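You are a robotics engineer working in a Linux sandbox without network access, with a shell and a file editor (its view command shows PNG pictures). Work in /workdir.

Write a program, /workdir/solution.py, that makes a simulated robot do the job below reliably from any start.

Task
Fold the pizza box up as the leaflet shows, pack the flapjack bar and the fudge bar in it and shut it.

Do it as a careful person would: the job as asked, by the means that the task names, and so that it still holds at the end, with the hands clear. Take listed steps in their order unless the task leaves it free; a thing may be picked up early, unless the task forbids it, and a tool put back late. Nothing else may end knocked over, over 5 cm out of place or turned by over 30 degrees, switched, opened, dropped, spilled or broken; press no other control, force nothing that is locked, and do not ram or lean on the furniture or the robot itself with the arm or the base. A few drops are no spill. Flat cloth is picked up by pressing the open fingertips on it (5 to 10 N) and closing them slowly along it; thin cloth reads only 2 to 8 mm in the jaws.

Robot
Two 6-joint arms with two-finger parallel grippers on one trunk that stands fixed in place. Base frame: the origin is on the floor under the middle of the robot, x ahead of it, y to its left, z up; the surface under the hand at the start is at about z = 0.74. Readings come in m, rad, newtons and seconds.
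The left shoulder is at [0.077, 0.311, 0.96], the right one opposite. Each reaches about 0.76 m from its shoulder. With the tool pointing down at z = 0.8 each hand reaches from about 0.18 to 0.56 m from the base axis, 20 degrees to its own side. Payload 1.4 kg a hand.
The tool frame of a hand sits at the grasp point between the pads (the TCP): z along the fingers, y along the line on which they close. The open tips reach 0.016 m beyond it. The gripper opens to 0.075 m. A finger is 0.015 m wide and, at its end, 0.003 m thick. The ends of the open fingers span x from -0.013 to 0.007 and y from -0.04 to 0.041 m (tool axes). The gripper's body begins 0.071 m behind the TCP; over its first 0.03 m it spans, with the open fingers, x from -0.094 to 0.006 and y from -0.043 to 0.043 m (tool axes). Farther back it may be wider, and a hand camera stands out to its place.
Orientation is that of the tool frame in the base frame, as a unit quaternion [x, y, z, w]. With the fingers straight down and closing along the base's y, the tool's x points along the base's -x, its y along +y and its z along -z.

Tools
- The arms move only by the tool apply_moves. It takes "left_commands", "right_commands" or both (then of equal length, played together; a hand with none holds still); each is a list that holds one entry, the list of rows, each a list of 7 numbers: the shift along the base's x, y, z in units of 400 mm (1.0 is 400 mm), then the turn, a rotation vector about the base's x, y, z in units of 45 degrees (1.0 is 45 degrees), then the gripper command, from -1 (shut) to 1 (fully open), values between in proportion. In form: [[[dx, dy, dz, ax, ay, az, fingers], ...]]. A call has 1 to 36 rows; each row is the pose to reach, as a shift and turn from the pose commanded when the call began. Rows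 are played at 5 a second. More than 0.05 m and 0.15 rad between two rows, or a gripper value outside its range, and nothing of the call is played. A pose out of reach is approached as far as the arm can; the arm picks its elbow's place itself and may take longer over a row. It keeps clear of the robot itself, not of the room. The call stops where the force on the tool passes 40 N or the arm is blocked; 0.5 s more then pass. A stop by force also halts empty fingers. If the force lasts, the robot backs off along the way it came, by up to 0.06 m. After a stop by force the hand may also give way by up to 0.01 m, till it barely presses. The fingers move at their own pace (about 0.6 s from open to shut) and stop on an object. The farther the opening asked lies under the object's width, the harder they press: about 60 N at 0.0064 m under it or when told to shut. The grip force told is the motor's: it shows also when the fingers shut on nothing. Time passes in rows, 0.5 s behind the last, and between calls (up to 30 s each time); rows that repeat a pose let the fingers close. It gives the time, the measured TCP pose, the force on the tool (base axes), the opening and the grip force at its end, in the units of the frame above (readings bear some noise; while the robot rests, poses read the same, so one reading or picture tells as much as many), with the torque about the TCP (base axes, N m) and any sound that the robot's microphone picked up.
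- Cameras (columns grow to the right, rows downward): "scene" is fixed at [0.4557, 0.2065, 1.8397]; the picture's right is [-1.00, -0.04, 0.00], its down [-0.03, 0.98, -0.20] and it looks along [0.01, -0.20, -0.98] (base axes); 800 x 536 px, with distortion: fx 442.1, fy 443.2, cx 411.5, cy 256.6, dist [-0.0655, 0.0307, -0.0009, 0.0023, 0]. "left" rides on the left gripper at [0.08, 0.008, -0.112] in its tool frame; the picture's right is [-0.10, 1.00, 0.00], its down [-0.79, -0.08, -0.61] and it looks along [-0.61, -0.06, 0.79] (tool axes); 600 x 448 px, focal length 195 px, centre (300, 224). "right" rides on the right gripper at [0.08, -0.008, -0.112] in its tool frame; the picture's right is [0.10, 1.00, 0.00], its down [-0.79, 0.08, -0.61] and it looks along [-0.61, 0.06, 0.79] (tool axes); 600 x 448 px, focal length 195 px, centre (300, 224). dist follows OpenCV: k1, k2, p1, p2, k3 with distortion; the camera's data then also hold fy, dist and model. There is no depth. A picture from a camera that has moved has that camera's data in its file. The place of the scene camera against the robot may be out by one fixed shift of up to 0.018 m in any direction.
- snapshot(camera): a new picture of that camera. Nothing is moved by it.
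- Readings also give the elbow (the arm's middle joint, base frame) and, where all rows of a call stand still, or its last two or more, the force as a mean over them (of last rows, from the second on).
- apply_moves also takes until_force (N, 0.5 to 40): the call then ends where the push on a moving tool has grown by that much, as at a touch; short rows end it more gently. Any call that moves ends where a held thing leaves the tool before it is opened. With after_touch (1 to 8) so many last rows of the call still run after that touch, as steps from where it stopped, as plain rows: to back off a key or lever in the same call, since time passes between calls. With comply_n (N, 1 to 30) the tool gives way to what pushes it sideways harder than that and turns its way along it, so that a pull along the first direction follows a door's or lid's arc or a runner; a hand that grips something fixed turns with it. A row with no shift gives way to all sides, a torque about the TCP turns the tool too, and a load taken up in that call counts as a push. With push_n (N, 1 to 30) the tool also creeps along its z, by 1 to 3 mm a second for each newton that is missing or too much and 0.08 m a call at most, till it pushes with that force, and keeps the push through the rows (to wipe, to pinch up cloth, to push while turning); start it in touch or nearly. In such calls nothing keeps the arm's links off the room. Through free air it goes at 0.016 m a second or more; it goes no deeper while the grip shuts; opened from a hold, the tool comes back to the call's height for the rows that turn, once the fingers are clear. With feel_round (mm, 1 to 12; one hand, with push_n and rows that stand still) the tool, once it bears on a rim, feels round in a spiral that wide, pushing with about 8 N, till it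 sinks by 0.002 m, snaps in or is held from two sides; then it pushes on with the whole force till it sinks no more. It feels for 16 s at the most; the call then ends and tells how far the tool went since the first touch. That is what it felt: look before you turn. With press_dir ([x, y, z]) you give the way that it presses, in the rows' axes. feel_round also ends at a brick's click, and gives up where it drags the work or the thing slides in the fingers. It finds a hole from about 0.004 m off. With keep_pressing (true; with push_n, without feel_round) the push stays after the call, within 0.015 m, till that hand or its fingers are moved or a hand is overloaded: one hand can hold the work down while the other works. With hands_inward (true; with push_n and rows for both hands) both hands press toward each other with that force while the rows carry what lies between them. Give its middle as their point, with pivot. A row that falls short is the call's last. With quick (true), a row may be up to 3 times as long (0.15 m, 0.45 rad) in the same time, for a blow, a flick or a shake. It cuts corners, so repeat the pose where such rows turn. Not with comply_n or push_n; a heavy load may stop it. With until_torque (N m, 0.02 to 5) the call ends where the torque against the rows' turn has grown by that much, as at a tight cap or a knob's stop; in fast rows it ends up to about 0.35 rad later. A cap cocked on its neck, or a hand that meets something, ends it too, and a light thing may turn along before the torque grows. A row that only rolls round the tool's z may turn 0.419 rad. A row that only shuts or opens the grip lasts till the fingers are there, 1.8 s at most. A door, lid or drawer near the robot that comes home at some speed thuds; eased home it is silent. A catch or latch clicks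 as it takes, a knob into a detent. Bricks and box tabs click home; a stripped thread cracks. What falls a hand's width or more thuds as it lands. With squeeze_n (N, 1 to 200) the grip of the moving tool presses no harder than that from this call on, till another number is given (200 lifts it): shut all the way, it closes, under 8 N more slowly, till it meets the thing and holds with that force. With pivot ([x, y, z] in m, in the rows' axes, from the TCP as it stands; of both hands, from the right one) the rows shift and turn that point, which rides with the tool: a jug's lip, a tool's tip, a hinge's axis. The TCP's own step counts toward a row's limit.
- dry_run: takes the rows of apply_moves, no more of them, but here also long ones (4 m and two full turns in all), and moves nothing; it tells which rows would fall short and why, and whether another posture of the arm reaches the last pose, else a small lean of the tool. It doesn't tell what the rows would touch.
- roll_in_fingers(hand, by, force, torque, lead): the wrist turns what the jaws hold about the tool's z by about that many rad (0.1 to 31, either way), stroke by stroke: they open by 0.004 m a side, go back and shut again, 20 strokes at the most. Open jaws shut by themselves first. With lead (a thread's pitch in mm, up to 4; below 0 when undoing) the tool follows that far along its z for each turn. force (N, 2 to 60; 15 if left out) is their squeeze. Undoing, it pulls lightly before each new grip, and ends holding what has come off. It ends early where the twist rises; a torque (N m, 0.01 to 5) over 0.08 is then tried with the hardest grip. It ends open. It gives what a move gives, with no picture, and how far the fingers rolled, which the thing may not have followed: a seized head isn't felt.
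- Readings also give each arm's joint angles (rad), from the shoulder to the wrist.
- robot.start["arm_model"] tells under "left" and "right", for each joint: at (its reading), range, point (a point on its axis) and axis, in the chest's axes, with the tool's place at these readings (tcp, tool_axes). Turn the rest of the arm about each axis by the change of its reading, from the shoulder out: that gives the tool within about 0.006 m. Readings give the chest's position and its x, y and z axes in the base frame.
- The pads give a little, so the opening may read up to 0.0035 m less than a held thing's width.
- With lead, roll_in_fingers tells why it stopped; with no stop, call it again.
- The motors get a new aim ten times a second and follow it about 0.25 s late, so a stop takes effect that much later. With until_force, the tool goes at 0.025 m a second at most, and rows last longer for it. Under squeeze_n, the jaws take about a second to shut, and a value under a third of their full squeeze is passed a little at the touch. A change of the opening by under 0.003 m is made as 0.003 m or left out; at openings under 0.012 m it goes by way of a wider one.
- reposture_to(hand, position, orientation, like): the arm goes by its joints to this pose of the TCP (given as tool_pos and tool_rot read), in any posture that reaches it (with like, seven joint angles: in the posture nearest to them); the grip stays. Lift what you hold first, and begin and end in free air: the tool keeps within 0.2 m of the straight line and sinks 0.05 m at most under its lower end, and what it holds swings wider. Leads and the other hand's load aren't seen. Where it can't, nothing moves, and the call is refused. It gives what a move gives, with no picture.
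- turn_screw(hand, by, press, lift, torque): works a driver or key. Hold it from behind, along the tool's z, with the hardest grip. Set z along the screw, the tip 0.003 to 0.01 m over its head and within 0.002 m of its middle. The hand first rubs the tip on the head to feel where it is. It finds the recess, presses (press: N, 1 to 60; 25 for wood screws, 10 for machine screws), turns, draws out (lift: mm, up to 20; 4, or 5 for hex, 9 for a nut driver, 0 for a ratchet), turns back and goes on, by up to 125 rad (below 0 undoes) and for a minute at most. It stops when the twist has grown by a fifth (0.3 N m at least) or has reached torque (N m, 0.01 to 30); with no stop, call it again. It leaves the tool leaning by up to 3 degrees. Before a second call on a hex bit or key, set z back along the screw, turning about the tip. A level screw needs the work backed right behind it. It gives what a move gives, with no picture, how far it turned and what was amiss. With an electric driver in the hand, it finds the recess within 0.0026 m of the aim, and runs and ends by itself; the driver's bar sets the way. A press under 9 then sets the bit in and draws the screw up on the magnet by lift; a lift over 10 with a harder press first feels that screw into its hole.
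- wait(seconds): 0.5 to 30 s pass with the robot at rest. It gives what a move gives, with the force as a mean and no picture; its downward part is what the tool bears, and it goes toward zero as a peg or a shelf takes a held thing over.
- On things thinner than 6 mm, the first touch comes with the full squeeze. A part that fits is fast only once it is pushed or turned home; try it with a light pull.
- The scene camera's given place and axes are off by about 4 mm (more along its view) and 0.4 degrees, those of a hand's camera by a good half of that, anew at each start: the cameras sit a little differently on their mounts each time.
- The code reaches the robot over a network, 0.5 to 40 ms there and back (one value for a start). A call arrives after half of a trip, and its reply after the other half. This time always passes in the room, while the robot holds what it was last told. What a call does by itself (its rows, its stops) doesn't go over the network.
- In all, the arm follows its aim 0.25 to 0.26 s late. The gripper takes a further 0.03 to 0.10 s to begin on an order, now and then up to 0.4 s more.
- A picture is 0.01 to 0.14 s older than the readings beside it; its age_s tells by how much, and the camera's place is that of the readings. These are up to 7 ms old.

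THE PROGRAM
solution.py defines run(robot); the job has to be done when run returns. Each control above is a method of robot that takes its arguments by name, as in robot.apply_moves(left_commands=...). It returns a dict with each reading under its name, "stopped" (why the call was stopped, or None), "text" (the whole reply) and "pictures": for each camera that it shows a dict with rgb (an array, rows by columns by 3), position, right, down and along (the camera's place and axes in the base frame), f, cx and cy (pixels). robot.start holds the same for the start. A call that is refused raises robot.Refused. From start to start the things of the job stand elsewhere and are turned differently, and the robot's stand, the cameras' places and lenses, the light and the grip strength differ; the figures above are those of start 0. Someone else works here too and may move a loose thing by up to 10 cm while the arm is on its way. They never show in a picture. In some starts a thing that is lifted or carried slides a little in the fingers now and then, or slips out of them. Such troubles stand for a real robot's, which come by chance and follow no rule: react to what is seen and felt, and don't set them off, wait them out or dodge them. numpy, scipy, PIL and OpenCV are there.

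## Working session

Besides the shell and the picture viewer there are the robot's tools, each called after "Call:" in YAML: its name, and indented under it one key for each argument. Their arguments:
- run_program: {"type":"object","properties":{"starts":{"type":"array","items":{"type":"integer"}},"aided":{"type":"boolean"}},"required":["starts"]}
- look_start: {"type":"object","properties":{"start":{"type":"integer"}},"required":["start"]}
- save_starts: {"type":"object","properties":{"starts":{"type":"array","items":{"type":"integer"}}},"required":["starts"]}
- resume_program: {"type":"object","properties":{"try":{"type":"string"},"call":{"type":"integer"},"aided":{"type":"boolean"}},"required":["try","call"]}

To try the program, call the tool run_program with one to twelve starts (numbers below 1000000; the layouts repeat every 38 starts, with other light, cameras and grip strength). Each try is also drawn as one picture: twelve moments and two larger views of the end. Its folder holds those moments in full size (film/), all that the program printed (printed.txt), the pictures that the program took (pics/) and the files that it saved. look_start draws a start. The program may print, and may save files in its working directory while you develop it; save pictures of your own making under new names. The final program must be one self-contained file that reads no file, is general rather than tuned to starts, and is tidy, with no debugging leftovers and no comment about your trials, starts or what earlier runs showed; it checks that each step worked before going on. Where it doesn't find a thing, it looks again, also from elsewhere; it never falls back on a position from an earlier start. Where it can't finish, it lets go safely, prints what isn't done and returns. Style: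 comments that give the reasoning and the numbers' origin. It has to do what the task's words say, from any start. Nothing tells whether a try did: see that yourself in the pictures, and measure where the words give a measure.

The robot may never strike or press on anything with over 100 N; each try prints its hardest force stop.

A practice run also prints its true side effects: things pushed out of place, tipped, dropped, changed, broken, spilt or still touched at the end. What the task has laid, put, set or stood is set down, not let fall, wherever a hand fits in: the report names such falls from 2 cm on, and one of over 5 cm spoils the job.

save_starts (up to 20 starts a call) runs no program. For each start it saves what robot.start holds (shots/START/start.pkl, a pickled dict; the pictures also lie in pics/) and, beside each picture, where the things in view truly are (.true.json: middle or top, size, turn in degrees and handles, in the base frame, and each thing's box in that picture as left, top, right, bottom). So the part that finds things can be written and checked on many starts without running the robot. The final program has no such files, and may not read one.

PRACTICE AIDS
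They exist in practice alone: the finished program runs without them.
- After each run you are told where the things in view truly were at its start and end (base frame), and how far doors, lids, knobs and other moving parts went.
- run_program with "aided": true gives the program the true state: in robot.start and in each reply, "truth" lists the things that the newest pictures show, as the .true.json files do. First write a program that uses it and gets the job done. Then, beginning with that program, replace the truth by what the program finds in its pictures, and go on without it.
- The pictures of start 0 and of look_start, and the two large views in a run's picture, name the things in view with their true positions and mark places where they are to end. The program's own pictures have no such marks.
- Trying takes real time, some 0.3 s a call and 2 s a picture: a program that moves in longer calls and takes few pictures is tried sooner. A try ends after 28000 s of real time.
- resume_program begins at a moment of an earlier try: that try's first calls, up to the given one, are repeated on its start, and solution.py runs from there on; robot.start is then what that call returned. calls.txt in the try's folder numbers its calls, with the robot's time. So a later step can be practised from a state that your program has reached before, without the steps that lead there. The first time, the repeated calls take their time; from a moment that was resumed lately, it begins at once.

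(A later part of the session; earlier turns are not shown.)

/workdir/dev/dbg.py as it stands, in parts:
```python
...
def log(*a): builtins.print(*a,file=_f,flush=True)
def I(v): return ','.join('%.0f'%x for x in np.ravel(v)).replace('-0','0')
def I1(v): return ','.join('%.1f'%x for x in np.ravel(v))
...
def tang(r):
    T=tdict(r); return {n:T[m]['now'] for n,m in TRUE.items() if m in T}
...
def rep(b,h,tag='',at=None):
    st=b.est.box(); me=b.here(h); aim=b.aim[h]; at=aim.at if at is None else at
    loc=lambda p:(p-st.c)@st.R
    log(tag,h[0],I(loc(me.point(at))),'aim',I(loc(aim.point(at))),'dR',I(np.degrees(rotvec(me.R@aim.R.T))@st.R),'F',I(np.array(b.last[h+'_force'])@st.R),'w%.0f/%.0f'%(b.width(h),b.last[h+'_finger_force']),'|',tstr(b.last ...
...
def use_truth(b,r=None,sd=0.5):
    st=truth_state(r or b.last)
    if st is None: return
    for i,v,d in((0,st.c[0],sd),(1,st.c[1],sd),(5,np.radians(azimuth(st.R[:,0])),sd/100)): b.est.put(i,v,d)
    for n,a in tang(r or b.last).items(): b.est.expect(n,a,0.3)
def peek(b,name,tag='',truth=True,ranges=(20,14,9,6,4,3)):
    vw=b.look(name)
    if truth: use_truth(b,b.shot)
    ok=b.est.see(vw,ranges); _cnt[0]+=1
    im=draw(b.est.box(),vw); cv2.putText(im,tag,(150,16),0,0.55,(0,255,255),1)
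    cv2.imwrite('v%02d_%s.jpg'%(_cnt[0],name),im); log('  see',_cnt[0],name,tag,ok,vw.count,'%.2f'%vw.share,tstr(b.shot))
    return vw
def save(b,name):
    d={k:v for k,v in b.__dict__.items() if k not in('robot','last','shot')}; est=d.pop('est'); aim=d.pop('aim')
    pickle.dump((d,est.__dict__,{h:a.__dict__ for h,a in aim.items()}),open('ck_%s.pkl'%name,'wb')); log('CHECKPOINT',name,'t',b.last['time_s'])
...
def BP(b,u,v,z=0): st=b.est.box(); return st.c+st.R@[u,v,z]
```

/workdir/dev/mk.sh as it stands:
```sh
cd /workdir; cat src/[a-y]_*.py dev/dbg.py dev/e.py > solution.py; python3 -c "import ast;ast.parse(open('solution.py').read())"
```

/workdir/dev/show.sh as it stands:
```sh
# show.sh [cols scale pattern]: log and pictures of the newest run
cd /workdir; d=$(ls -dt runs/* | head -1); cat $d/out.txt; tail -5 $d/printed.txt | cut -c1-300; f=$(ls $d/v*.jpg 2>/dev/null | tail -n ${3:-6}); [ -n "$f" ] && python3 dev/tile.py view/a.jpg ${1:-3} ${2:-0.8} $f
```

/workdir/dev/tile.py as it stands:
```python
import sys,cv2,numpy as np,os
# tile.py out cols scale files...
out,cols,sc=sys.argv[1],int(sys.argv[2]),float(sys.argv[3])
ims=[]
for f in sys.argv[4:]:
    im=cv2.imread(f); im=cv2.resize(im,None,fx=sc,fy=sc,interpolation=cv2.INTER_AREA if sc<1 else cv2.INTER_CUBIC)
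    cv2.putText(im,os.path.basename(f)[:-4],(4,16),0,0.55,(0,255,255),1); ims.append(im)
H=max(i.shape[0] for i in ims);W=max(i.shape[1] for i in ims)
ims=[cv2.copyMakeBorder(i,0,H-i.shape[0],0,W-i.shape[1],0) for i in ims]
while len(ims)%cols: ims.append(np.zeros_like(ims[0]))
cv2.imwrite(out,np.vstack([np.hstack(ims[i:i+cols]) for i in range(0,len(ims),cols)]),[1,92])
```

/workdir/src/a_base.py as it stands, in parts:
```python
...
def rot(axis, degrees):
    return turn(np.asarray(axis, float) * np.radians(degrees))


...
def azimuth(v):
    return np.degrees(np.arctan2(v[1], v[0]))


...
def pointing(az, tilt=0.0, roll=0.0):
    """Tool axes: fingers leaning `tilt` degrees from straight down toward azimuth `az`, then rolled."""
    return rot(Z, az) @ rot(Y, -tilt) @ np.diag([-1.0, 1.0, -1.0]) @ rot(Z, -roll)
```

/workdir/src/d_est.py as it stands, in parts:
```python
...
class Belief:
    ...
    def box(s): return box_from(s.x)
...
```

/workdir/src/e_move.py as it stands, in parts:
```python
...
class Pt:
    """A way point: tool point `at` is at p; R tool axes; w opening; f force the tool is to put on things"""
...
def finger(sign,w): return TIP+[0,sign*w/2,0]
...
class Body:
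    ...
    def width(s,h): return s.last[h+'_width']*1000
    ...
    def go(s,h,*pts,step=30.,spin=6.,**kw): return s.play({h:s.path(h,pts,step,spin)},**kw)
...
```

Call:
run_program:
  starts: [2]
  aided: true

```text
start 2: the program ran to its end; ended at 36 s after 35 calls; force stops 0; side effects: stall box is still touched; picture: runs/012_start2/film.png
truly, at the start (base frame, m): pizza box middle [0.393, -0.017, 0.741], turned 131.0 degrees; flapjack bar middle [0.594, 0.215, 0.748], turned -124.0 degrees; pizza box inside top [0.392, -0.018, 0.743], turned 131.0 degrees; fudge bar middle [0.683, 0.07, 0.748], turned 73.0 degrees; pizza box back wall middle [0.304, -0.095, 0.741], turned to -0.0 degrees (shut 90.0, open 0.0); pizza box left back ear middle [0.379, -0.179, 0.741], turned to 0.0 degrees (shut 90.0, open 0.0); pizza box lid middle [0.219, -0.169, 0.741], turned to 0.0 degrees (shut 90.0, open 0.0); pizza box right back ear middle [0.23, -0.009, 0.741], turned to 0.0 degrees (shut 90.0, open 0.0); pizza box left lid wing middle [0.284, -0.249, 0.741], turned to 0.0 degrees (shut 90.0, open 0.0); pizza box right lid wing middle [0.149, -0.094, 0.741], turned to 0.0 degrees (shut 90.0, open 0.0); pizza box left side middle [0.467, -0.102, 0.741], turned to -0.0 degrees (shut 90.0, open 0.0); pizza box right side middle [0.318, 0.068, 0.741], turned to -0.0 degrees (shut 90.0, open 0.0); pizza box lid flap middle [0.138, -0.241, 0.741], turned to 0.0 degrees (shut 90.0, open 0.0); pizza box front wall middle [0.482, 0.061, 0.741], turned to -0.0 degrees (shut 90.0, open 0.0); pizza box left front ear middle [0.556, -0.024, 0.741], turned to -0.0 degrees (shut 90.0, open 0.0); pizza box right front ear middle [0.407, 0.146, 0.741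], turned to -0.0 degrees (shut 90.0, open 0.0)
truly, at the end (base frame, m): pizza box middle [0.398, -0.021, 0.741], turned 131.0 degrees; flapjack bar middle [0.594, 0.215, 0.748], turned -124.0 degrees; pizza box inside top [0.397, -0.022, 0.743], turned 131.0 degrees; fudge bar middle [0.683, 0.07, 0.748], turned 73.0 degrees; pizza box left side middle [0.471, -0.107, 0.742], turned to 0.0 degrees (shut 90.0, open 0.0); pizza box left back ear middle [0.382, -0.184, 0.742], turned to 0.0 degrees (shut 90.0, open 0.0); pizza box left front ear middle [0.561, -0.031, 0.742], turned to 0.0 degrees (shut 90.0, open 0.0); pizza box back wall middle [0.308, -0.098, 0.741], turned to 0.0 degrees (shut 90.0, open 0.0); pizza box front wall middle [0.488, 0.056, 0.742], turned to 0.0 degrees (shut 90.0, open 0.0); pizza box wall top middle [0.51, 0.075, 0.742], turned to -0.0 degrees (shut 90.0, open 0.0); pizza box right side middle [0.324, 0.065, 0.742], turned to 0.0 degrees (shut 90.0, open 0.0); pizza box left lid wing middle [0.287, -0.252, 0.742], turned to 0.0 degrees (shut 90.0, open 0.0); pizza box inner wall middle [0.533, 0.094, 0.742], turned to -0.0 degrees (shut 90.0, open 0.0); pizza box lid middle [0.222, -0.172, 0.742], turned to -0.0 degrees (shut 90.0, open 0.0); pizza box right back ear middle [0.235, -0.012, 0.742], turned to 0.0 degrees (shut 90.0, open 0.0); pizza box right front ear middle [0.413, 0.141, 0.742], turned to 0.0 degrees (shut 90.0, open 0.0)
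truly, parts that move: pizza box back wall turns from 90 (shut) to 0 (open) degrees: -0 at the start, -0 to -0 on the way, 0 at the end; pizza box left back ear turns from 90 (shut) to 0 (open) degrees: 0 at the start, 0 to 0 on the way, 0 at the end; pizza box lid turns from 90 (shut) to 0 (open) degrees: 0 at the start, 0 to 0 on the way, -0 at the end; pizza box right back ear turns from 90 (shut) to 0 (open) degrees: 0 at the start, 0 to 0 on the way, 0 at the end; pizza box left lid wing turns from 90 (shut) to 0 (open) degrees: 0 at the start, 0 to 0 on the way, 0 at the end; pizza box right lid wing turns from 90 (shut) to 0 (open) degrees: 0 at the start, 0 to 0 on the way, 0 at the end; pizza box left side turns from 90 (shut) to 0 (open) degrees: -0 at the start, -0 to 6 on the way, 0 at the end; pizza box right side turns from 90 (shut) to 0 (open) degrees: -0 at the start, -0 to -0 on the way, 0 at the end
```

```bash
cd /workdir; sh dev/show.sh 3 0.8 6
```

```text
  see 1 right  True 254 0.81  B393,-17,41
  see 2 right  True 245 0.89  B393,-17,41
  see 3 right  True 200 0.73  B393,-17,41
(-72, 8, 4, 75) r -20,-70,8 aim -20,-72,8 dR 0,0,0 F -9,5,1 w75/0 |  B393,-17,41
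(-72, 2.6, 4, 75, 20) r -23,-75,0 aim -20,-72,3 dR -2,1,0 F 3,2,20 w74/0 |  B393,-17,41
(-72, 2.6, 4, 0, 20, 68) r -22,-75,0 aim -20,-72,3 dR -2,1,0 F -1,0,15 w64/8 |  B394,-19,41
(-72, 2.6, -2, 0, 20, 63.8) r -23,-77,0 aim -20,-72,3 dR 0,1,0 F 5,-2,15 w64/7 | side-=6 B394,-19,41
(-72, 2.6, -8, 0, 20, 63.8) r -23,-68,-1 aim -20,-72,3 dR 1,0,-1 F 3,-1,14 w37/0 |  B395,-19,41
  see 4 right  True 134 0.71  B395,-19,41
(-72, 2.6, -12, 0, 20, 36.8) r -22,-71,0 aim -20,-72,3 dR 1,0,-1 F 6,-1,15 w21/0 |  B395,-19,41
(-72, 2.6, -16, 0, 20, 20.6) r -22,-69,-2 aim -20,-72,3 dR 1,0,-1 F 2,-2,12 w0/25 |  B397,-20,41
(-72, 2.6, -20, 0, 20, 0.0) r -23,-78,1 aim -20,-72,3 dR -1,0,-1 F -2,-2,20 w0/25 |  B397,-20,41
(-72, 2.6, -25, 0, 20, 0.0) r -23,-78,0 aim -20,-72,3 dR 0,0,-1 F 1,-4,18 w0/25 |  B397,-20,41
(-72, 2.6, -30, 0, 20, 0.0) r -23,-78,0 aim -20,-72,3 dR 0,1,-1 F 2,-3,19 w0/25 |  B396,-20,41
  see 5 right  True 134 0.84  B396,-20,41
(-72, 2.6, -30, 75, 20, 0.0) r -22,-79,3 aim -20,-72,3 dR -2,0,-1 F 0,-2,17 w74/0 |  B396,-20,41
(-72, 2.6, 0, 75, 20) r -21,-80,3 aim -20,-72,3 dR -2,0,0 F -1,0,18 w75/0 |  B396,-20,41
(-72, 2.6, 0, 60, 20) r -21,-81,2 aim -20,-72,3 dR -1,0,0 F -1,-1,15 w62/0 |  B397,-21,41
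  see 6 right  True 165 0.73  B397,-21,41
(-72, 2.6, -10, 55, 20) r -22,-79,3 aim -20,-72,3 dR -1,0,0 F 0,-2,14 w55/0 |  B397,-21,41
(-72, 2.6, -20, 50, 20) r -22,-79,3 aim -20,-72,3 dR -1,0,-1 F 4,-3,15 w52/0 |  B397,-21,41
(-72, 2.6, -30, 45, 20) r -23,-78,3 aim -20,-72,3 dR 0,0,-1 F 0,-2,20 w44/0 |  B398,-21,41
  see 7 right  True 131 0.76  B398,-21,41
(-72, 2.6, -30, 75, 20) r -22,-79,3 aim -20,-72,3 dR -2,0,-1 F 3,-1,18 w74/0 |  B398,-21,41
(-72, 2.6, -30, 38, 20) r -22,-81,5 aim -20,-72,3 dR -2,0,-1 F 0,-5,19 w45/0 |  B398,-21,41
(-72, 2.6, -30, 75, 20) r -22,-80,3 aim -20,-72,3 dR -3,0,-1 F 1,0,18 w74/0 |  B398,-21,41
(-72, 2.6, -30, 30, 20) r -22,-89,10 aim -20,-72,3 dR -3,1,-1 F 2,-4,20 w57/0 |  B398,-21,41
(-72, 2.6, -30, 75, 20) r -22,-80,3 aim -20,-72,3 dR -2,0,-1 F 4,-1,17 w74/0 |  B398,-21,41
(-72, 2.6, -30, 24, 20) r -22,-88,9 aim -20,-72,3 dR -2,0,-1 F 2,-5,20 w48/0 |  B398,-21,41
  see 8 right  True 134 0.88  B398,-21,41
(-72, 2.6, -30, 75, 20) r -21,-81,5 aim -20,-72,3 dR -4,0,-1 F 4,-1,16 w74/0 |  B398,-21,41
  see 9 right  True 151 0.89  B398,-21,41
```

```bash
cd /workdir; cat > dev/e.py <<'E'
def run(robot):
    b=Body(robot); use_truth(b)
    st=b.est.box(); az=azimuth(st.R[:,0]); U,V=st.R[:,0],st.R[:,1]; R0=pointing(az); h='right'
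    b.go(h,Pt(BP(b,-30,-40,120),R0,75),free=True); peek(b,h,ranges=(30,20,12,8,5,4,3))
    b.go(h,Pt(BP(b,0,-60,80),pointing(az,10,-70),75),free=True); peek(b,h)
    for sg,name,(a0,F,S,spin) in((1,'side-',(3,28,18,3)),(-1,'side+',(3,28,14,7))):
        def P(v,z,a,w,f=0,wa=None): return Pt(BP(b,-10,sg*v,z),rot(U,sg*a)@R0,w,finger(sg,wa or w),(0,0,-f))
        def g(*a,n=1,**k): b.go(h,*[P(*a)]*n,step=60,spin=spin,**k); rep(b,h,str(a)); log('    T',I1(np.array(b.last[h+'_ft_torque'])@st.R*10),b.last[h+'_finger_force'],b.width(h),tang(b.last).get(name))
        b.go(h,P(-72,90,2,75),P(-72,25,2,75),free=True); peek(b,h)
        for k in range(3):
            use_truth(b)
            g(-72,8,a0,75,free=True); g(-72,2.6,a0,75,F)
            g(-72,2.6,a0,40,F,68,n=3,squeeze_n=S)
            for a in (-12,-22):
                g(-72,2.6,a,40,F,b.width(h))
                if b.last[h+'_finger_force']<2: break
            peek(b,h)
            g(-72,2.6,a,75,F,b.width(h),squeeze_n=200); g(-72,25,0,75)
            if tang(b.last)[name]>8: break
        b.go(h,P(-72,90,0,75))
E
sh dev/mk.sh
```

```text
(no output)
```

Call:
run_program:
  starts: [2]
  aided: true

```text
start 2: the program ran to its end; ended at 34 s after 26 calls; force stops 0; side effects: none; picture: runs/013_start2/film.png
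truly, at the start (base frame, m): pizza box middle [0.393, -0.017, 0.741], turned 131.0 degrees; flapjack bar middle [0.594, 0.215, 0.748], turned -124.0 degrees; pizza box inside top [0.392, -0.018, 0.743], turned 131.0 degrees; fudge bar middle [0.683, 0.07, 0.748], turned 73.0 degrees; pizza box back wall middle [0.304, -0.095, 0.741], turned to -0.0 degrees (shut 90.0, open 0.0); pizza box left back ear middle [0.379, -0.179, 0.741], turned to 0.0 degrees (shut 90.0, open 0.0); pizza box lid middle [0.219, -0.169, 0.741], turned to 0.0 degrees (shut 90.0, open 0.0); pizza box right back ear middle [0.23, -0.009, 0.741], turned to 0.0 degrees (shut 90.0, open 0.0); pizza box left lid wing middle [0.284, -0.249, 0.741], turned to 0.0 degrees (shut 90.0, open 0.0); pizza box right lid wing middle [0.149, -0.094, 0.741], turned to 0.0 degrees (shut 90.0, open 0.0); pizza box left side middle [0.467, -0.102, 0.741], turned to -0.0 degrees (shut 90.0, open 0.0); pizza box right side middle [0.318, 0.068, 0.741], turned to -0.0 degrees (shut 90.0, open 0.0); pizza box lid flap middle [0.138, -0.241, 0.741], turned to 0.0 degrees (shut 90.0, open 0.0); pizza box front wall middle [0.482, 0.061, 0.741], turned to -0.0 degrees (shut 90.0, open 0.0); pizza box left front ear middle [0.556, -0.024, 0.741], turned to -0.0 degrees (shut 90.0, open 0.0); pizza box right front ear middle [0.407, 0.146, 0.741], turned to -0.0 degrees (shut 90.0, open 0.0)
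truly, at the end (base frame, m): pizza box middle [0.392, -0.017, 0.742], turned 131.0 degrees; flapjack bar middle [0.594, 0.215, 0.748], turned -124.0 degrees; pizza box inside top [0.391, -0.018, 0.743], turned 131.0 degrees; fudge bar middle [0.683, 0.07, 0.748], turned 73.0 degrees; pizza box right side middle [0.317, 0.068, 0.746], turned to 9.1 degrees (shut 90.0, open 0.0); pizza box right back ear middle [0.229, -0.009, 0.746], turned to 0.0 degrees (shut 90.0, open 0.0); pizza box right front ear middle [0.406, 0.146, 0.746], turned to 0.0 degrees (shut 90.0, open 0.0); pizza box back wall middle [0.303, -0.095, 0.742], turned to 0.0 degrees (shut 90.0, open 0.0); pizza box front wall middle [0.481, 0.061, 0.742], turned to 0.0 degrees (shut 90.0, open 0.0); pizza box wall top middle [0.503, 0.081, 0.742], turned to -0.0 degrees (shut 90.0, open 0.0); pizza box inner wall middle [0.525, 0.101, 0.742], turned to -0.0 degrees (shut 90.0, open 0.0); pizza box left side middle [0.466, -0.101, 0.746], turned to 8.9 degrees (shut 90.0, open 0.0); pizza box right lid wing middle [0.148, -0.094, 0.741], turned to -0.0 degrees (shut 90.0, open 0.0); pizza box left back ear middle [0.378, -0.179, 0.746], turned to 0.0 degrees (shut 90.0, open 0.0); pizza box lid middle [0.218, -0.169, 0.741], turned to -0.0 degrees (shut 90.0, open 0.0); pizza box left front ear middle [0.554, -0.024, 0.746], turned to 0.0 degrees (shut 90.0, open 0.0)
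truly, parts that move: pizza box back wall turns from 90 (shut) to 0 (open) degrees: -0 at the start, -0 to -0 on the way, 0 at the end; pizza box left back ear turns from 90 (shut) to 0 (open) degrees: 0 at the start, 0 to 0 on the way, 0 at the end; pizza box lid turns from 90 (shut) to 0 (open) degrees: 0 at the start, 0 to 0 on the way, -0 at the end; pizza box right back ear turns from 90 (shut) to 0 (open) degrees: 0 at the start, 0 to 0 on the way, 0 at the end; pizza box left lid wing turns from 90 (shut) to 0 (open) degrees: 0 at the start, 0 to 0 on the way, 0 at the end; pizza box right lid wing turns from 90 (shut) to 0 (open) degrees: 0 at the start, 0 to 0 on the way, -0 at the end; pizza box left side turns from 90 (shut) to 0 (open) degrees: -0 at the start, -0 to 19.9 on the way, 8.9 at the end; pizza box right side turns from 90 (shut) to 0 (open) degrees: -0 at the start, -0 to 29.5 on the way, 9.1 at the end
```

```bash
cd /workdir; sh dev/show.sh 3 0.8 6
```

```text
  see 1 right  True 254 0.81  B393,-17,41
  see 2 right  True 248 0.89  B393,-17,41
  see 3 right  True 213 0.79  B393,-17,41
(-72, 8, 3, 75) r -9,-72,10 aim -10,-72,8 dR 0,0,0 F -9,4,2 w75/0 |  B393,-17,41
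    T -0.2,0.5,-0.7 0.1 75.1 -0.0
(-72, 2.6, 3, 75, 28) r -15,-75,-1 aim -10,-72,3 dR -1,1,0 F 3,1,26 w75/0 |  B393,-17,41
    T 4.9,-3.2,0.4 0.1 74.80000000000001 0.0
(-72, 2.6, 3, 40, 28, 68) r -13,-73,-1 aim -10,-72,3 dR -1,1,0 F 4,-1,21 w66/16 |  B394,-18,41
    T 6.1,-1.6,0.3 15.6 66.10000000000001 0.0
(-72, 2.6, -12, 40, 28, 66.10000000000001) r -14,-72,-1 aim -10,-72,3 dR 1,1,0 F 2,-3,22 w65/16 | side-=17 B394,-18,41
    T 9.0,-3.1,1.1 16.3 65.3 17.3
(-72, 2.6, -22, 40, 28, 65.3) r -14,-74,-2 aim -10,-72,3 dR 0,0,-1 F 1,0,23 w57/0 | side-=20 B393,-17,41
    T 5.3,-2.3,0.9 0.0 56.800000000000004 19.9
  see 4 right  True 115 0.77 side-=12 B393,-17,41
(-72, 2.6, -22, 75, 28, 56.800000000000004) r -14,-83,3 aim -10,-72,3 dR -2,0,-1 F 6,-4,24 w73/0 | side-=9 B393,-17,41
    T 6.5,-2.5,-0.6 0.0 73.4 8.9
(-72, 25, 0, 75) r -13,-71,21 aim -10,-72,25 dR 0,0,0 F -11,5,0 w74/0 | side-=9 B392,-17,41
    T -0.7,-0.5,0.1 0.0 74.5 8.9
  see 5 right  True 160 0.78 side-=9 B392,-17,41
(-72, 8, 3, 75) r -11,73,8 aim -10,72,8 dR 0,0,0 F 1,-1,1 w74/0 | side-=9 B392,-17,41
    T 0.0,0.5,0.3 0.0 74.5 0.0
(-72, 2.6, 3, 75, 28) r -17,71,-1 aim -10,72,3 dR 0,2,0 F 0,-1,26 w75/1 | side-=9 B392,-17,41
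    T -8.8,-2.6,1.3 0.9 74.80000000000001 0.0
(-72, 2.6, 3, 40, 28, 68) r -16,70,-1 aim -10,72,3 dR -1,2,0 F 2,1,24 w67/16 | side-=9 B392,-17,41
    T -6.9,-3.4,0.5 16.2 67.0 0.0
(-72, 2.6, -12, 40, 28, 67.0) r -16,69,0 aim -10,72,3 dR -2,1,1 F 5,3,23 w66/12 | side+=17 side-=9 B392,-17,41
    T -10.5,-3.2,-0.2 12.3 66.4 17.0
(-72, 2.6, -22, 40, 28, 66.4) r -17,67,-1 aim -10,72,3 dR -3,2,1 F 3,2,23 w64/9 | side+=30 side-=9 B392,-17,41
    T -8.5,-3.3,-1.0 9.1 64.4 29.5
  see 6 right  True 169 0.70 side+=30 side-=9 B392,-17,41
(-72, 2.6, -22, 75, 28, 64.4) r -16,75,5 aim -10,72,3 dR -1,1,1 F 0,3,28 w74/0 | side+=9 side-=9 B392,-17,41
    T -9.1,-4.9,-0.3 0.1 73.89999999999999 9.1
(-72, 25, 0, 75) r -10,71,23 aim -10,72,25 dR 0,0,0 F -4,-1,0 w75/0 | side+=9 side-=9 B392,-17,41
    T 0.5,-0.0,0.4 0.1 75.1 9.1
```

```bash
cd /workdir; cat > dev/e.py <<'E'
def run(robot):
    b=Body(robot); use_truth(b)
    st=b.est.box(); az=azimuth(st.R[:,0]); U,V=st.R[:,0],st.R[:,1]; R0=pointing(az); h='right'
    b.go(h,Pt(BP(b,-30,-40,120),R0,75),free=True); peek(b,h,ranges=(30,20,12,8,5,4,3))
    b.go(h,Pt(BP(b,0,-60,80),pointing(az,10,-70),75),free=True); peek(b,h)
    for sg,name in((1,'side-'),(-1,'side+')):
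        def P(v,z,a,w,f=0,wa=None): return Pt(BP(b,-10,sg*v,z),rot(U,sg*a)@R0,w,finger(sg,wa or w),(0,0,-f))
        def g(*a,n=1,**k): b.go(h,*[P(*a)]*n,step=60,spin=5,**k); rep(b,h,I(a),at=finger(sg,b.width(h)))
        def wait(t): b.last=robot.wait(seconds=t); log('   wait',t,tang(b.last)[name])
        b.go(h,P(-72,90,2,75),P(-72,25,2,75),free=True); peek(b,h); F=26
        g(-71,8,3,75,free=True); g(-71,2.6,3,75,F)
        g(-71,2.6,3,40,F,68,n=3,squeeze_n=16); g(-71,2.6,-15,40,F,b.width(h))
        g(-71,2.6,-15,75,F,b.width(h),squeeze_n=200); g(-71,2.6,2,75,F); F=20
        g(-71,2.6,2,20,F,68,n=3,squeeze_n=10); g(-71,2.6,-20,20,F,b.width(h)); g(-71,2.6,-35,20,F,b.width(h)); peek(b,h)
        g(-71,2.6,-35,75,F,b.width(h),squeeze_n=200); wait(2); g(-68,2.6,0,75,F); peek(b,h)
        g(-68,2.6,0,20,F,60,n=3,squeeze_n=10); g(-68,2.6,-15,20,F,b.width(h)); g(-68,2.6,-30,20,F,b.width(h)); peek(b,h)
        for w in (45,38,30,22,16):
            g(-68,2.6,-30,w,F,n=2,squeeze_n=200)
            if sg<0 and w==30: wait(10)
            if w==16: peek(b,h)
            g(-68,2.6,-30,65,F,n=2); wait(2)
        wait(20); peek(b,h)
        b.go(h,P(-60,20,-30,65),P(-40,100,-20,65),P(-40,100,0,65)); rep(b,h)
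    save(b,'a')
E
sh dev/mk.sh
```

```text
(no output)
```

Call:
run_program:
  starts: [2]
  aided: true

```text
start 2: the program ran to its end; ended at 161 s after 83 calls; force stops 0; side effects: none; picture: runs/014_start2/film.png
truly, at the start (base frame, m): pizza box middle [0.393, -0.017, 0.741], turned 131.0 degrees; flapjack bar middle [0.594, 0.215, 0.748], turned -124.0 degrees; pizza box inside top [0.392, -0.018, 0.743], turned 131.0 degrees; fudge bar middle [0.683, 0.07, 0.748], turned 73.0 degrees; pizza box back wall middle [0.304, -0.095, 0.741], turned to -0.0 degrees (shut 90.0, open 0.0); pizza box left back ear middle [0.379, -0.179, 0.741], turned to 0.0 degrees (shut 90.0, open 0.0); pizza box lid middle [0.219, -0.169, 0.741], turned to 0.0 degrees (shut 90.0, open 0.0); pizza box right back ear middle [0.23, -0.009, 0.741], turned to 0.0 degrees (shut 90.0, open 0.0); pizza box left lid wing middle [0.284, -0.249, 0.741], turned to 0.0 degrees (shut 90.0, open 0.0); pizza box right lid wing middle [0.149, -0.094, 0.741], turned to 0.0 degrees (shut 90.0, open 0.0); pizza box left side middle [0.467, -0.102, 0.741], turned to -0.0 degrees (shut 90.0, open 0.0); pizza box right side middle [0.318, 0.068, 0.741], turned to -0.0 degrees (shut 90.0, open 0.0); pizza box lid flap middle [0.138, -0.241, 0.741], turned to 0.0 degrees (shut 90.0, open 0.0); pizza box front wall middle [0.482, 0.061, 0.741], turned to -0.0 degrees (shut 90.0, open 0.0); pizza box left front ear middle [0.556, -0.024, 0.741], turned to -0.0 degrees (shut 90.0, open 0.0); pizza box right front ear middle [0.407, 0.146, 0.741], turned to -0.0 degrees (shut 90.0, open 0.0)
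truly, at the end (base frame, m): pizza box middle [0.394, -0.022, 0.742], turned 131.0 degrees; flapjack bar middle [0.594, 0.215, 0.748], turned -124.0 degrees; pizza box inside top [0.393, -0.023, 0.743], turned 131.0 degrees; fudge bar middle [0.683, 0.07, 0.748], turned 73.0 degrees; pizza box right side middle [0.32, 0.063, 0.744], turned to 4.4 degrees (shut 90.0, open 0.0); pizza box right back ear middle [0.231, -0.014, 0.744], turned to 0.0 degrees (shut 90.0, open 0.0); pizza box right front ear middle [0.408, 0.14, 0.744], turned to 0.0 degrees (shut 90.0, open 0.0); pizza box back wall middle [0.305, -0.1, 0.742], turned to 0.0 degrees (shut 90.0, open 0.0); pizza box front wall middle [0.483, 0.056, 0.742], turned to 0.0 degrees (shut 90.0, open 0.0); pizza box wall top middle [0.506, 0.075, 0.742], turned to -0.0 degrees (shut 90.0, open 0.0); pizza box left side middle [0.468, -0.107, 0.745], turned to 6.9 degrees (shut 90.0, open 0.0); pizza box inner wall middle [0.528, 0.095, 0.742], turned to -0.0 degrees (shut 90.0, open 0.0); pizza box left back ear middle [0.379, -0.184, 0.745], turned to -0.0 degrees (shut 90.0, open 0.0); pizza box left front ear middle [0.557, -0.03, 0.745], turned to 0.0 degrees (shut 90.0, open 0.0); pizza box right lid wing middle [0.149, -0.099, 0.742], turned to 0.0 degrees (shut 90.0, open 0.0); pizza box lid middle [0.219, -0.174, 0.741], turned to -0.0 degrees (shut 90.0, open 0.0)
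truly, parts that move: pizza box back wall turns from 90 (shut) to 0 (open) degrees: -0 at the start, -0 to -0 on the way, 0 at the end; pizza box left back ear turns from 90 (shut) to 0 (open) degrees: 0 at the start, 0 to 0 on the way, -0 at the end; pizza box lid turns from 90 (shut) to 0 (open) degrees: 0 at the start, 0 to 0 on the way, -0 at the end; pizza box right back ear turns from 90 (shut) to 0 (open) degrees: 0 at the start, 0 to 0 on the way, 0 at the end; pizza box left lid wing turns from 90 (shut) to 0 (open) degrees: 0 at the start, 0 to 0 on the way, 0 at the end; pizza box right lid wing turns from 90 (shut) to 0 (open) degrees: 0 at the start, 0 to 0 on the way, 0 at the end; pizza box left side turns from 90 (shut) to 0 (open) degrees: -0 at the start, -0 to 21.1 on the way, 6.9 at the end; pizza box right side turns from 90 (shut) to 0 (open) degrees: -0 at the start, -0 to 20.9 on the way, 4.4 at the end
```

```bash
cd /workdir; sh dev/show.sh 3 0.8 6
```

```text
  see 1 right  True 246 0.80  B393,-17,41
  see 2 right  True 247 0.89  B393,-17,41
  see 3 right  True 207 0.78  B393,-17,41
-71,8,3,75 r -7,-73,11 aim -10,-71,8 dR 0,-1,0 F -6,3,2 w75/0 |  B393,-17,41
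-71,3,3,75,26 r -14,-75,0 aim -10,-71,3 dR -1,1,0 F -1,1,24 w75/0 |  B393,-17,41
-71,3,3,40,26,68 r -13,-74,0 aim -10,-72,3 dR -1,1,0 F 0,0,20 w66/10 |  B394,-18,41
-71,3,-15,40,26,66 r -16,-72,-1 aim -10,-72,3 dR 1,1,0 F 5,-4,21 w65/10 | side-=21 B394,-18,41
-71,3,-15,75,26,65 r -14,-72,0 aim -10,-67,1 dR 0,1,0 F 3,-4,23 w74/0 | side-=4 B394,-18,41
-71,3,2,75,26 r -14,-77,0 aim -10,-71,3 dR -2,1,0 F 3,0,22 w75/0 | side-=4 B394,-18,41
-71,3,2,20,20,68 r -13,-76,0 aim -10,-73,3 dR -1,0,0 F 1,-2,15 w65/8 | side-=5 B394,-18,41
-71,3,-20,20,20,65 r -14,-75,0 aim -10,-78,5 dR 1,1,-1 F -1,0,16 w50/0 | side-=4 B394,-18,41
-71,3,-35,20,20,50 r -14,-76,0 aim -10,-81,10 dR 2,1,-1 F 5,1,14 w25/0 | side-=4 B395,-19,41
  see 4 right  True 123 0.77 side-=4 B395,-19,41
-71,3,-35,75,20,25 r -15,-72,3 aim -10,-51,-11 dR -4,1,-1 F 3,-6,24 w73/0 | side-=4 B395,-19,41
   wait 2 4.4
-68,3,0,75,20 r -12,-75,4 aim -10,-68,3 dR -2,1,0 F 3,-2,19 w75/0 | side-=4 B395,-19,41
  see 5 right  True 156 0.77 side-=4 B395,-19,41
-68,3,0,20,20,60 r -12,-74,4 aim -10,-66,3 dR -1,0,0 F 4,-3,18 w64/8 | side-=4 B395,-19,41
-68,3,-15,20,20,64 r -12,-75,4 aim -10,-70,3 dR 0,0,0 F 4,-3,17 w60/8 | side-=21 B395,-19,41
-68,3,-30,20,20,60 r -13,-76,4 aim -10,-75,6 dR -1,0,-1 F -3,-1,20 w45/0 | side-=7 B394,-18,41
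  see 6 right  True 116 0.77 side-=7 B394,-18,41
-68,3,-30,45,20 r -13,-77,4 aim -10,-69,3 dR -1,0,-1 F -1,-4,20 w44/0 | side-=7 B395,-18,41
-68,3,-30,65,20 r -12,-77,5 aim -10,-69,3 dR -2,0,-1 F 5,0,15 w64/0 | side-=7 B395,-18,41
   wait 2 6.9
-68,3,-30,38,20 r -13,-78,4 aim -10,-69,3 dR -1,0,-1 F 1,-4,19 w37/0 | side-=7 B395,-18,41
-68,3,-30,65,20 r -13,-79,4 aim -10,-69,3 dR -3,0,-1 F 3,0,16 w64/0 | side-=7 B395,-18,41
   wait 2 6.9
-68,3,-30,30,20 r -13,-78,4 aim -10,-69,3 dR -1,0,-1 F -2,-4,20 w29/0 | side-=7 B395,-19,41
-68,3,-30,65,20 r -12,-78,4 aim -10,-69,3 dR -3,0,-1 F 7,-1,17 w64/0 | side-=7 B395,-19,41
   wait 2 6.9
-68,3,-30,22,20 r -13,-78,4 aim -10,-68,3 dR -1,0,-1 F -3,-3,20 w21/0 | side-=7 B395,-19,41
-68,3,-30,65,20 r -13,-80,4 aim -10,-68,3 dR -3,0,-1 F 1,-1,16 w64/0 | side-=7 B395,-19,41
   wait 2 6.9
-68,3,-30,16,20 r -13,-79,4 aim -10,-68,3 dR -1,0,-1 F 0,-4,18 w15/0 | side-=7 B395,-19,41
  see 7 right  True 110 0.78 side-=7 B395,-19,41
-68,3,-30,65,20 r -13,-80,4 aim -10,-68,3 dR -4,0,-1 F 5,0,16 w64/0 | side-=7 B395,-19,41
   wait 2 6.9
   wait 20 6.9
  see 8 right  True 135 0.89 side-=7 B395,-19,41
 r -10,-40,99 aim -10,-40,100 dR 0,0,0 F 5,-1,1 w65/0 | side-=7 B392,-18,41
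  see 9 right  True 174 0.77 side-=7 B392,-18,41
-71,8,3,75 r -12,71,5 aim -10,72,8 dR 0,0,0 F -5,-2,1 w74/0 | side-=7 B392,-18,41
-71,3,3,75,26 r -16,70,1 aim -10,71,3 dR 0,1,0 F 4,0,24 w74/0 | side-=7 B392,-18,41
-71,3,3,40,26,68 r -15,68,2 aim -10,71,3 dR -1,1,0 F 5,2,22 w69/16 | side-=7 B392,-17,41
-71,3,-15,40,26,69 r -13,69,3 aim -10,72,3 dR -2,0,0 F 1,2,20 w66/10 | side+=21 side-=7 B392,-17,41
-71,3,-15,75,26,66 r -13,68,3 aim -10,67,2 dR 0,1,0 F -1,2,22 w74/0 | side+=4 side-=7 B392,-17,41
-71,3,2,75,26 r -14,71,2 aim -10,71,3 dR 1,1,0 F -1,0,25 w75/0 | side+=4 side-=7 B392,-17,41
-71,3,2,20,20,68 r -13,70,3 aim -10,71,3 dR 0,1,0 F 4,3,18 w67/8 | side+=4 side-=7 B391,-17,41
-71,3,-20,20,20,67 r -13,74,4 aim -10,83,7 dR -1,0,1 F 5,-1,15 w42/0 | side+=5 side-=7 B391,-17,41
-71,3,-35,20,20,42 r -12,74,3 aim -10,80,9 dR -2,0,1 F 1,1,16 w20/0 | side+=5 side-=7 B391,-16,41
  see 10 right  True 111 0.64 side+=5 side-=7 B391,-16,41
-71,3,-35,75,20,20 r -12,72,5 aim -10,49,-13 dR 4,1,1 F -1,6,23 w73/0 | side+=5 side-=7 B391,-16,41
   wait 2 5.0
-68,3,0,75,20 r -14,75,4 aim -10,68,3 dR 2,1,0 F -4,0,20 w75/0 | side+=5 side-=7 B391,-16,41
  see 11 right  True 148 0.63 side+=5 side-=7 B391,-16,41
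-68,3,0,20,20,60 r -12,75,5 aim -10,67,3 dR 1,0,0 F 8,4,16 w62/10 | side+=5 side-=7 B391,-16,41
-68,3,-15,20,20,62 r -12,78,5 aim -10,76,5 dR 0,0,1 F -2,1,15 w46/0 | side+=4 side-=7 B392,-18,41
-68,3,-30,20,20,46 r -11,78,5 aim -10,79,9 dR 0,0,1 F -3,3,18 w20/0 | side+=4 side-=7 B392,-17,41
  see 12 right  True 112 0.64 side+=4 side-=7 B392,-17,41
-68,3,-30,45,20 r -12,79,6 aim -10,68,3 dR 3,0,1 F -3,3,19 w44/0 | side+=4 side-=7 B392,-17,41
-68,3,-30,65,20 r -12,80,6 aim -10,68,3 dR 4,0,1 F 5,1,16 w64/0 | side+=4 side-=7 B392,-17,41
   wait 2 4.4
-68,3,-30,38,20 r -12,80,6 aim -10,68,3 dR 1,0,1 F 0,4,19 w37/0 | side+=4 side-=7 B392,-17,41
-68,3,-30,65,20 r -12,80,6 aim -10,68,3 dR 3,0,1 F 3,1,15 w64/0 | side+=4 side-=7 B392,-17,41
   wait 2 4.4
-68,3,-30,30,20 r -12,80,6 aim -10,68,3 dR 1,0,1 F 0,5,18 w29/0 | side+=4 side-=7 B392,-17,41
   wait 10 4.4
-68,3,-30,65,20 r -12,81,6 aim -10,68,3 dR 4,0,1 F 7,1,14 w64/0 | side+=4 side-=7 B392,-17,41
   wait 2 4.4
-68,3,-30,22,20 r -12,79,5 aim -10,68,3 dR 1,1,1 F -2,4,19 w21/0 | side+=4 side-=7 B392,-17,41
-68,3,-30,65,20 r -12,81,6 aim -10,69,3 dR 4,0,1 F 5,1,15 w64/0 | side+=4 side-=7 B392,-17,41
   wait 2 4.4
-68,3,-30,16,20 r -12,80,6 aim -10,68,3 dR 1,1,1 F 0,4,19 w15/0 | side+=4 side-=7 B392,-17,41
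  see 13 right  True 98 0.64 side+=4 side-=7 B392,-17,41
-68,3,-30,65,20 r -12,82,7 aim -10,68,3 dR 3,0,1 F 5,1,16 w64/0 | side+=4 side-=7 B392,-17,41
   wait 2 4.4
   wait 20 4.4
  see 14 right  True 129 0.69 side+=4 side-=7 B392,-17,41
 r -10,38,99 aim -10,40,100 dR 0,0,0 F -4,0,0 w65/0 | side+=4 side-=7 B394,-22,41
CHECKPOINT a t 161.2
```

```bash
cd /workdir; cat > dev/e.py <<'E'
def run(robot):
    b=Body(robot); use_truth(b)
    st=b.est.box(); az=azimuth(st.R[:,0]); U,V=st.R[:,0],st.R[:,1]; R0=pointing(az); h='right'
    b.go(h,Pt(BP(b,-30,-40,120),R0,75),free=True); peek(b,h,ranges=(30,20,12,8,5,4,3))
    b.go(h,Pt(BP(b,0,-60,80),pointing(az,10,-70),75),free=True); peek(b,h)
    for sg,name,S,F in((1,'side-',22,32),(-1,'side+',17,28)):
        def P(v,z,a,w,f=0,wa=None): return Pt(BP(b,-10,sg*v,z),rot(U,sg*a)@R0,w,finger(sg,wa or w),(0,0,-f))
        def g(*a,n=1,**k): b.go(h,*[P(*a)]*n,step=60,spin=3,**k); return '%d:%.1f/%.0f=%.1f'%(a[2],b.width(h),b.last[h+'_finger_force'],tang(b.last)[name])
        b.go(h,P(-72,90,2,75),P(-72,25,2,75),free=True); peek(b,h)
        for k in range(5):
            use_truth(b); out=[]
            g(-69,20,2,75,free=True); g(-69,8,2,75,free=True); out.append(g(-69,2.6,2,75,F))
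            out.append(g(-69,2.6,2,10,F,68,n=4,squeeze_n=S))
            for a in range(-4,-47,-6):
                out.append(g(-69,2.6,a,10,F,b.width(h)))
                if b.last[h+'_finger_force']<2 or b.width(h)<22: break
            peek(b,h)
            out.append(g(-69,2.6,a,75,F/2,b.width(h),squeeze_n=200)); g(-69,2.6,0,75,5); out.append(g(-69,20,0,75)); log(*out)
            if tang(b.last)[name]>70: break
        b.go(h,P(-62,90,0,75))
    save(b,'a')
E
sh dev/mk.sh
```

```text
(no output)
```

Call:
run_program:
  starts: [2]
  aided: true

```text
start 2: the program ran to its end; ended at 142 s after 123 calls; force stops 3, the hardest at 40 N; side effects: none; picture: runs/015_start2/film.png
truly, at the start (base frame, m): pizza box middle [0.393, -0.017, 0.741], turned 131.0 degrees; flapjack bar middle [0.594, 0.215, 0.748], turned -124.0 degrees; pizza box inside top [0.392, -0.018, 0.743], turned 131.0 degrees; fudge bar middle [0.683, 0.07, 0.748], turned 73.0 degrees; pizza box back wall middle [0.304, -0.095, 0.741], turned to -0.0 degrees (shut 90.0, open 0.0); pizza box left back ear middle [0.379, -0.179, 0.741], turned to 0.0 degrees (shut 90.0, open 0.0); pizza box lid middle [0.219, -0.169, 0.741], turned to 0.0 degrees (shut 90.0, open 0.0); pizza box right back ear middle [0.23, -0.009, 0.741], turned to 0.0 degrees (shut 90.0, open 0.0); pizza box left lid wing middle [0.284, -0.249, 0.741], turned to 0.0 degrees (shut 90.0, open 0.0); pizza box right lid wing middle [0.149, -0.094, 0.741], turned to 0.0 degrees (shut 90.0, open 0.0); pizza box left side middle [0.467, -0.102, 0.741], turned to -0.0 degrees (shut 90.0, open 0.0); pizza box right side middle [0.318, 0.068, 0.741], turned to -0.0 degrees (shut 90.0, open 0.0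); pizza box lid flap middle [0.138, -0.241, 0.741], turned to 0.0 degrees (shut 90.0, open 0.0); pizza box front wall middle [0.482, 0.061, 0.741], turned to -0.0 degrees (shut 90.0, open 0.0); pizza box left front ear middle [0.556, -0.024, 0.741], turned to -0.0 degrees (shut 90.0, open 0.0); pizza box right front ear middle [0.407, 0.146, 0.741], turned to -0.0 degrees (shut 90.0, open 0.0)
truly, at the end (base frame, m): pizza box middle [0.36, 0.001, 0.742], turned 138.0 degrees; flapjack bar middle [0.594, 0.215, 0.748], turned -124.0 degrees; pizza box inside top [0.359, 0.0, 0.743], turned 138.0 degrees; fudge bar middle [0.683, 0.07, 0.748], turned 73.0 degrees; pizza box right side middle [0.276, 0.077, 0.741], turned to -0.5 degrees (shut 90.0, open 0.0); pizza box right back ear middle [0.197, -0.01, 0.741], turned to 0.1 degrees (shut 90.0, open 0.0); pizza box right front ear middle [0.355, 0.164, 0.741], turned to 0.0 degrees (shut 90.0, open 0.0); pizza box back wall middle [0.28, -0.087, 0.742], turned to 0.0 degrees (shut 90.0, open 0.0); pizza box front wall middle [0.439, 0.088, 0.742], turned to 0.0 degrees (shut 90.0, open 0.0); pizza box wall top middle [0.459, 0.111, 0.742], turned to -0.0 degrees (shut 90.0, open 0.0); pizza box left side middle [0.435, -0.068, 0.763], turned to 54.9 degrees (shut 90.0, open 0.0); pizza box inner wall middle [0.479, 0.132, 0.742], turned to -0.0 degrees (shut 90.0, open 0.0); pizza box left back ear middle [0.356, -0.155, 0.763], turned to 0.0 degrees (shut 90.0, open 0.0); pizza box left front ear middle [0.514, 0.02, 0.763], turned to 0.1 degrees (shut 90.0, open 0.0); pizza box right lid wing middle [0.126, -0.104, 0.742], turned to -0.0 degrees (shut 90.0, open 0.0); pizza box lid middle [0.205, -0.171, 0.742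], turned to -0.0 degrees (shut 90.0, open 0.0)
truly, parts that move: pizza box back wall turns from 90 (shut) to 0 (open) degrees: -0 at the start, -0 to 0.3 on the way, 0 at the end; pizza box left back ear turns from 90 (shut) to 0 (open) degrees: 0 at the start, 0 to 0 on the way, 0 at the end; pizza box lid turns from 90 (shut) to 0 (open) degrees: 0 at the start, -0.1 to 0 on the way, -0 at the end; pizza box right back ear turns from 90 (shut) to 0 (open) degrees: 0 at the start, 0 to 0.1 on the way, 0.1 at the end; pizza box left lid wing turns from 90 (shut) to 0 (open) degrees: 0 at the start, 0 to 0.3 on the way, 0.3 at the end; pizza box right lid wing turns from 90 (shut) to 0 (open) degrees: 0 at the start, 0 to 0 on the way, -0 at the end; pizza box left side turns from 90 (shut) to 0 (open) degrees: -0 at the start, -0 to 107.7 on the way, 54.9 at the end; pizza box right side turns from 90 (shut) to 0 (open) degrees: -0 at the start, -6.5 to 15.3 on the way, -0.5 at the end
```

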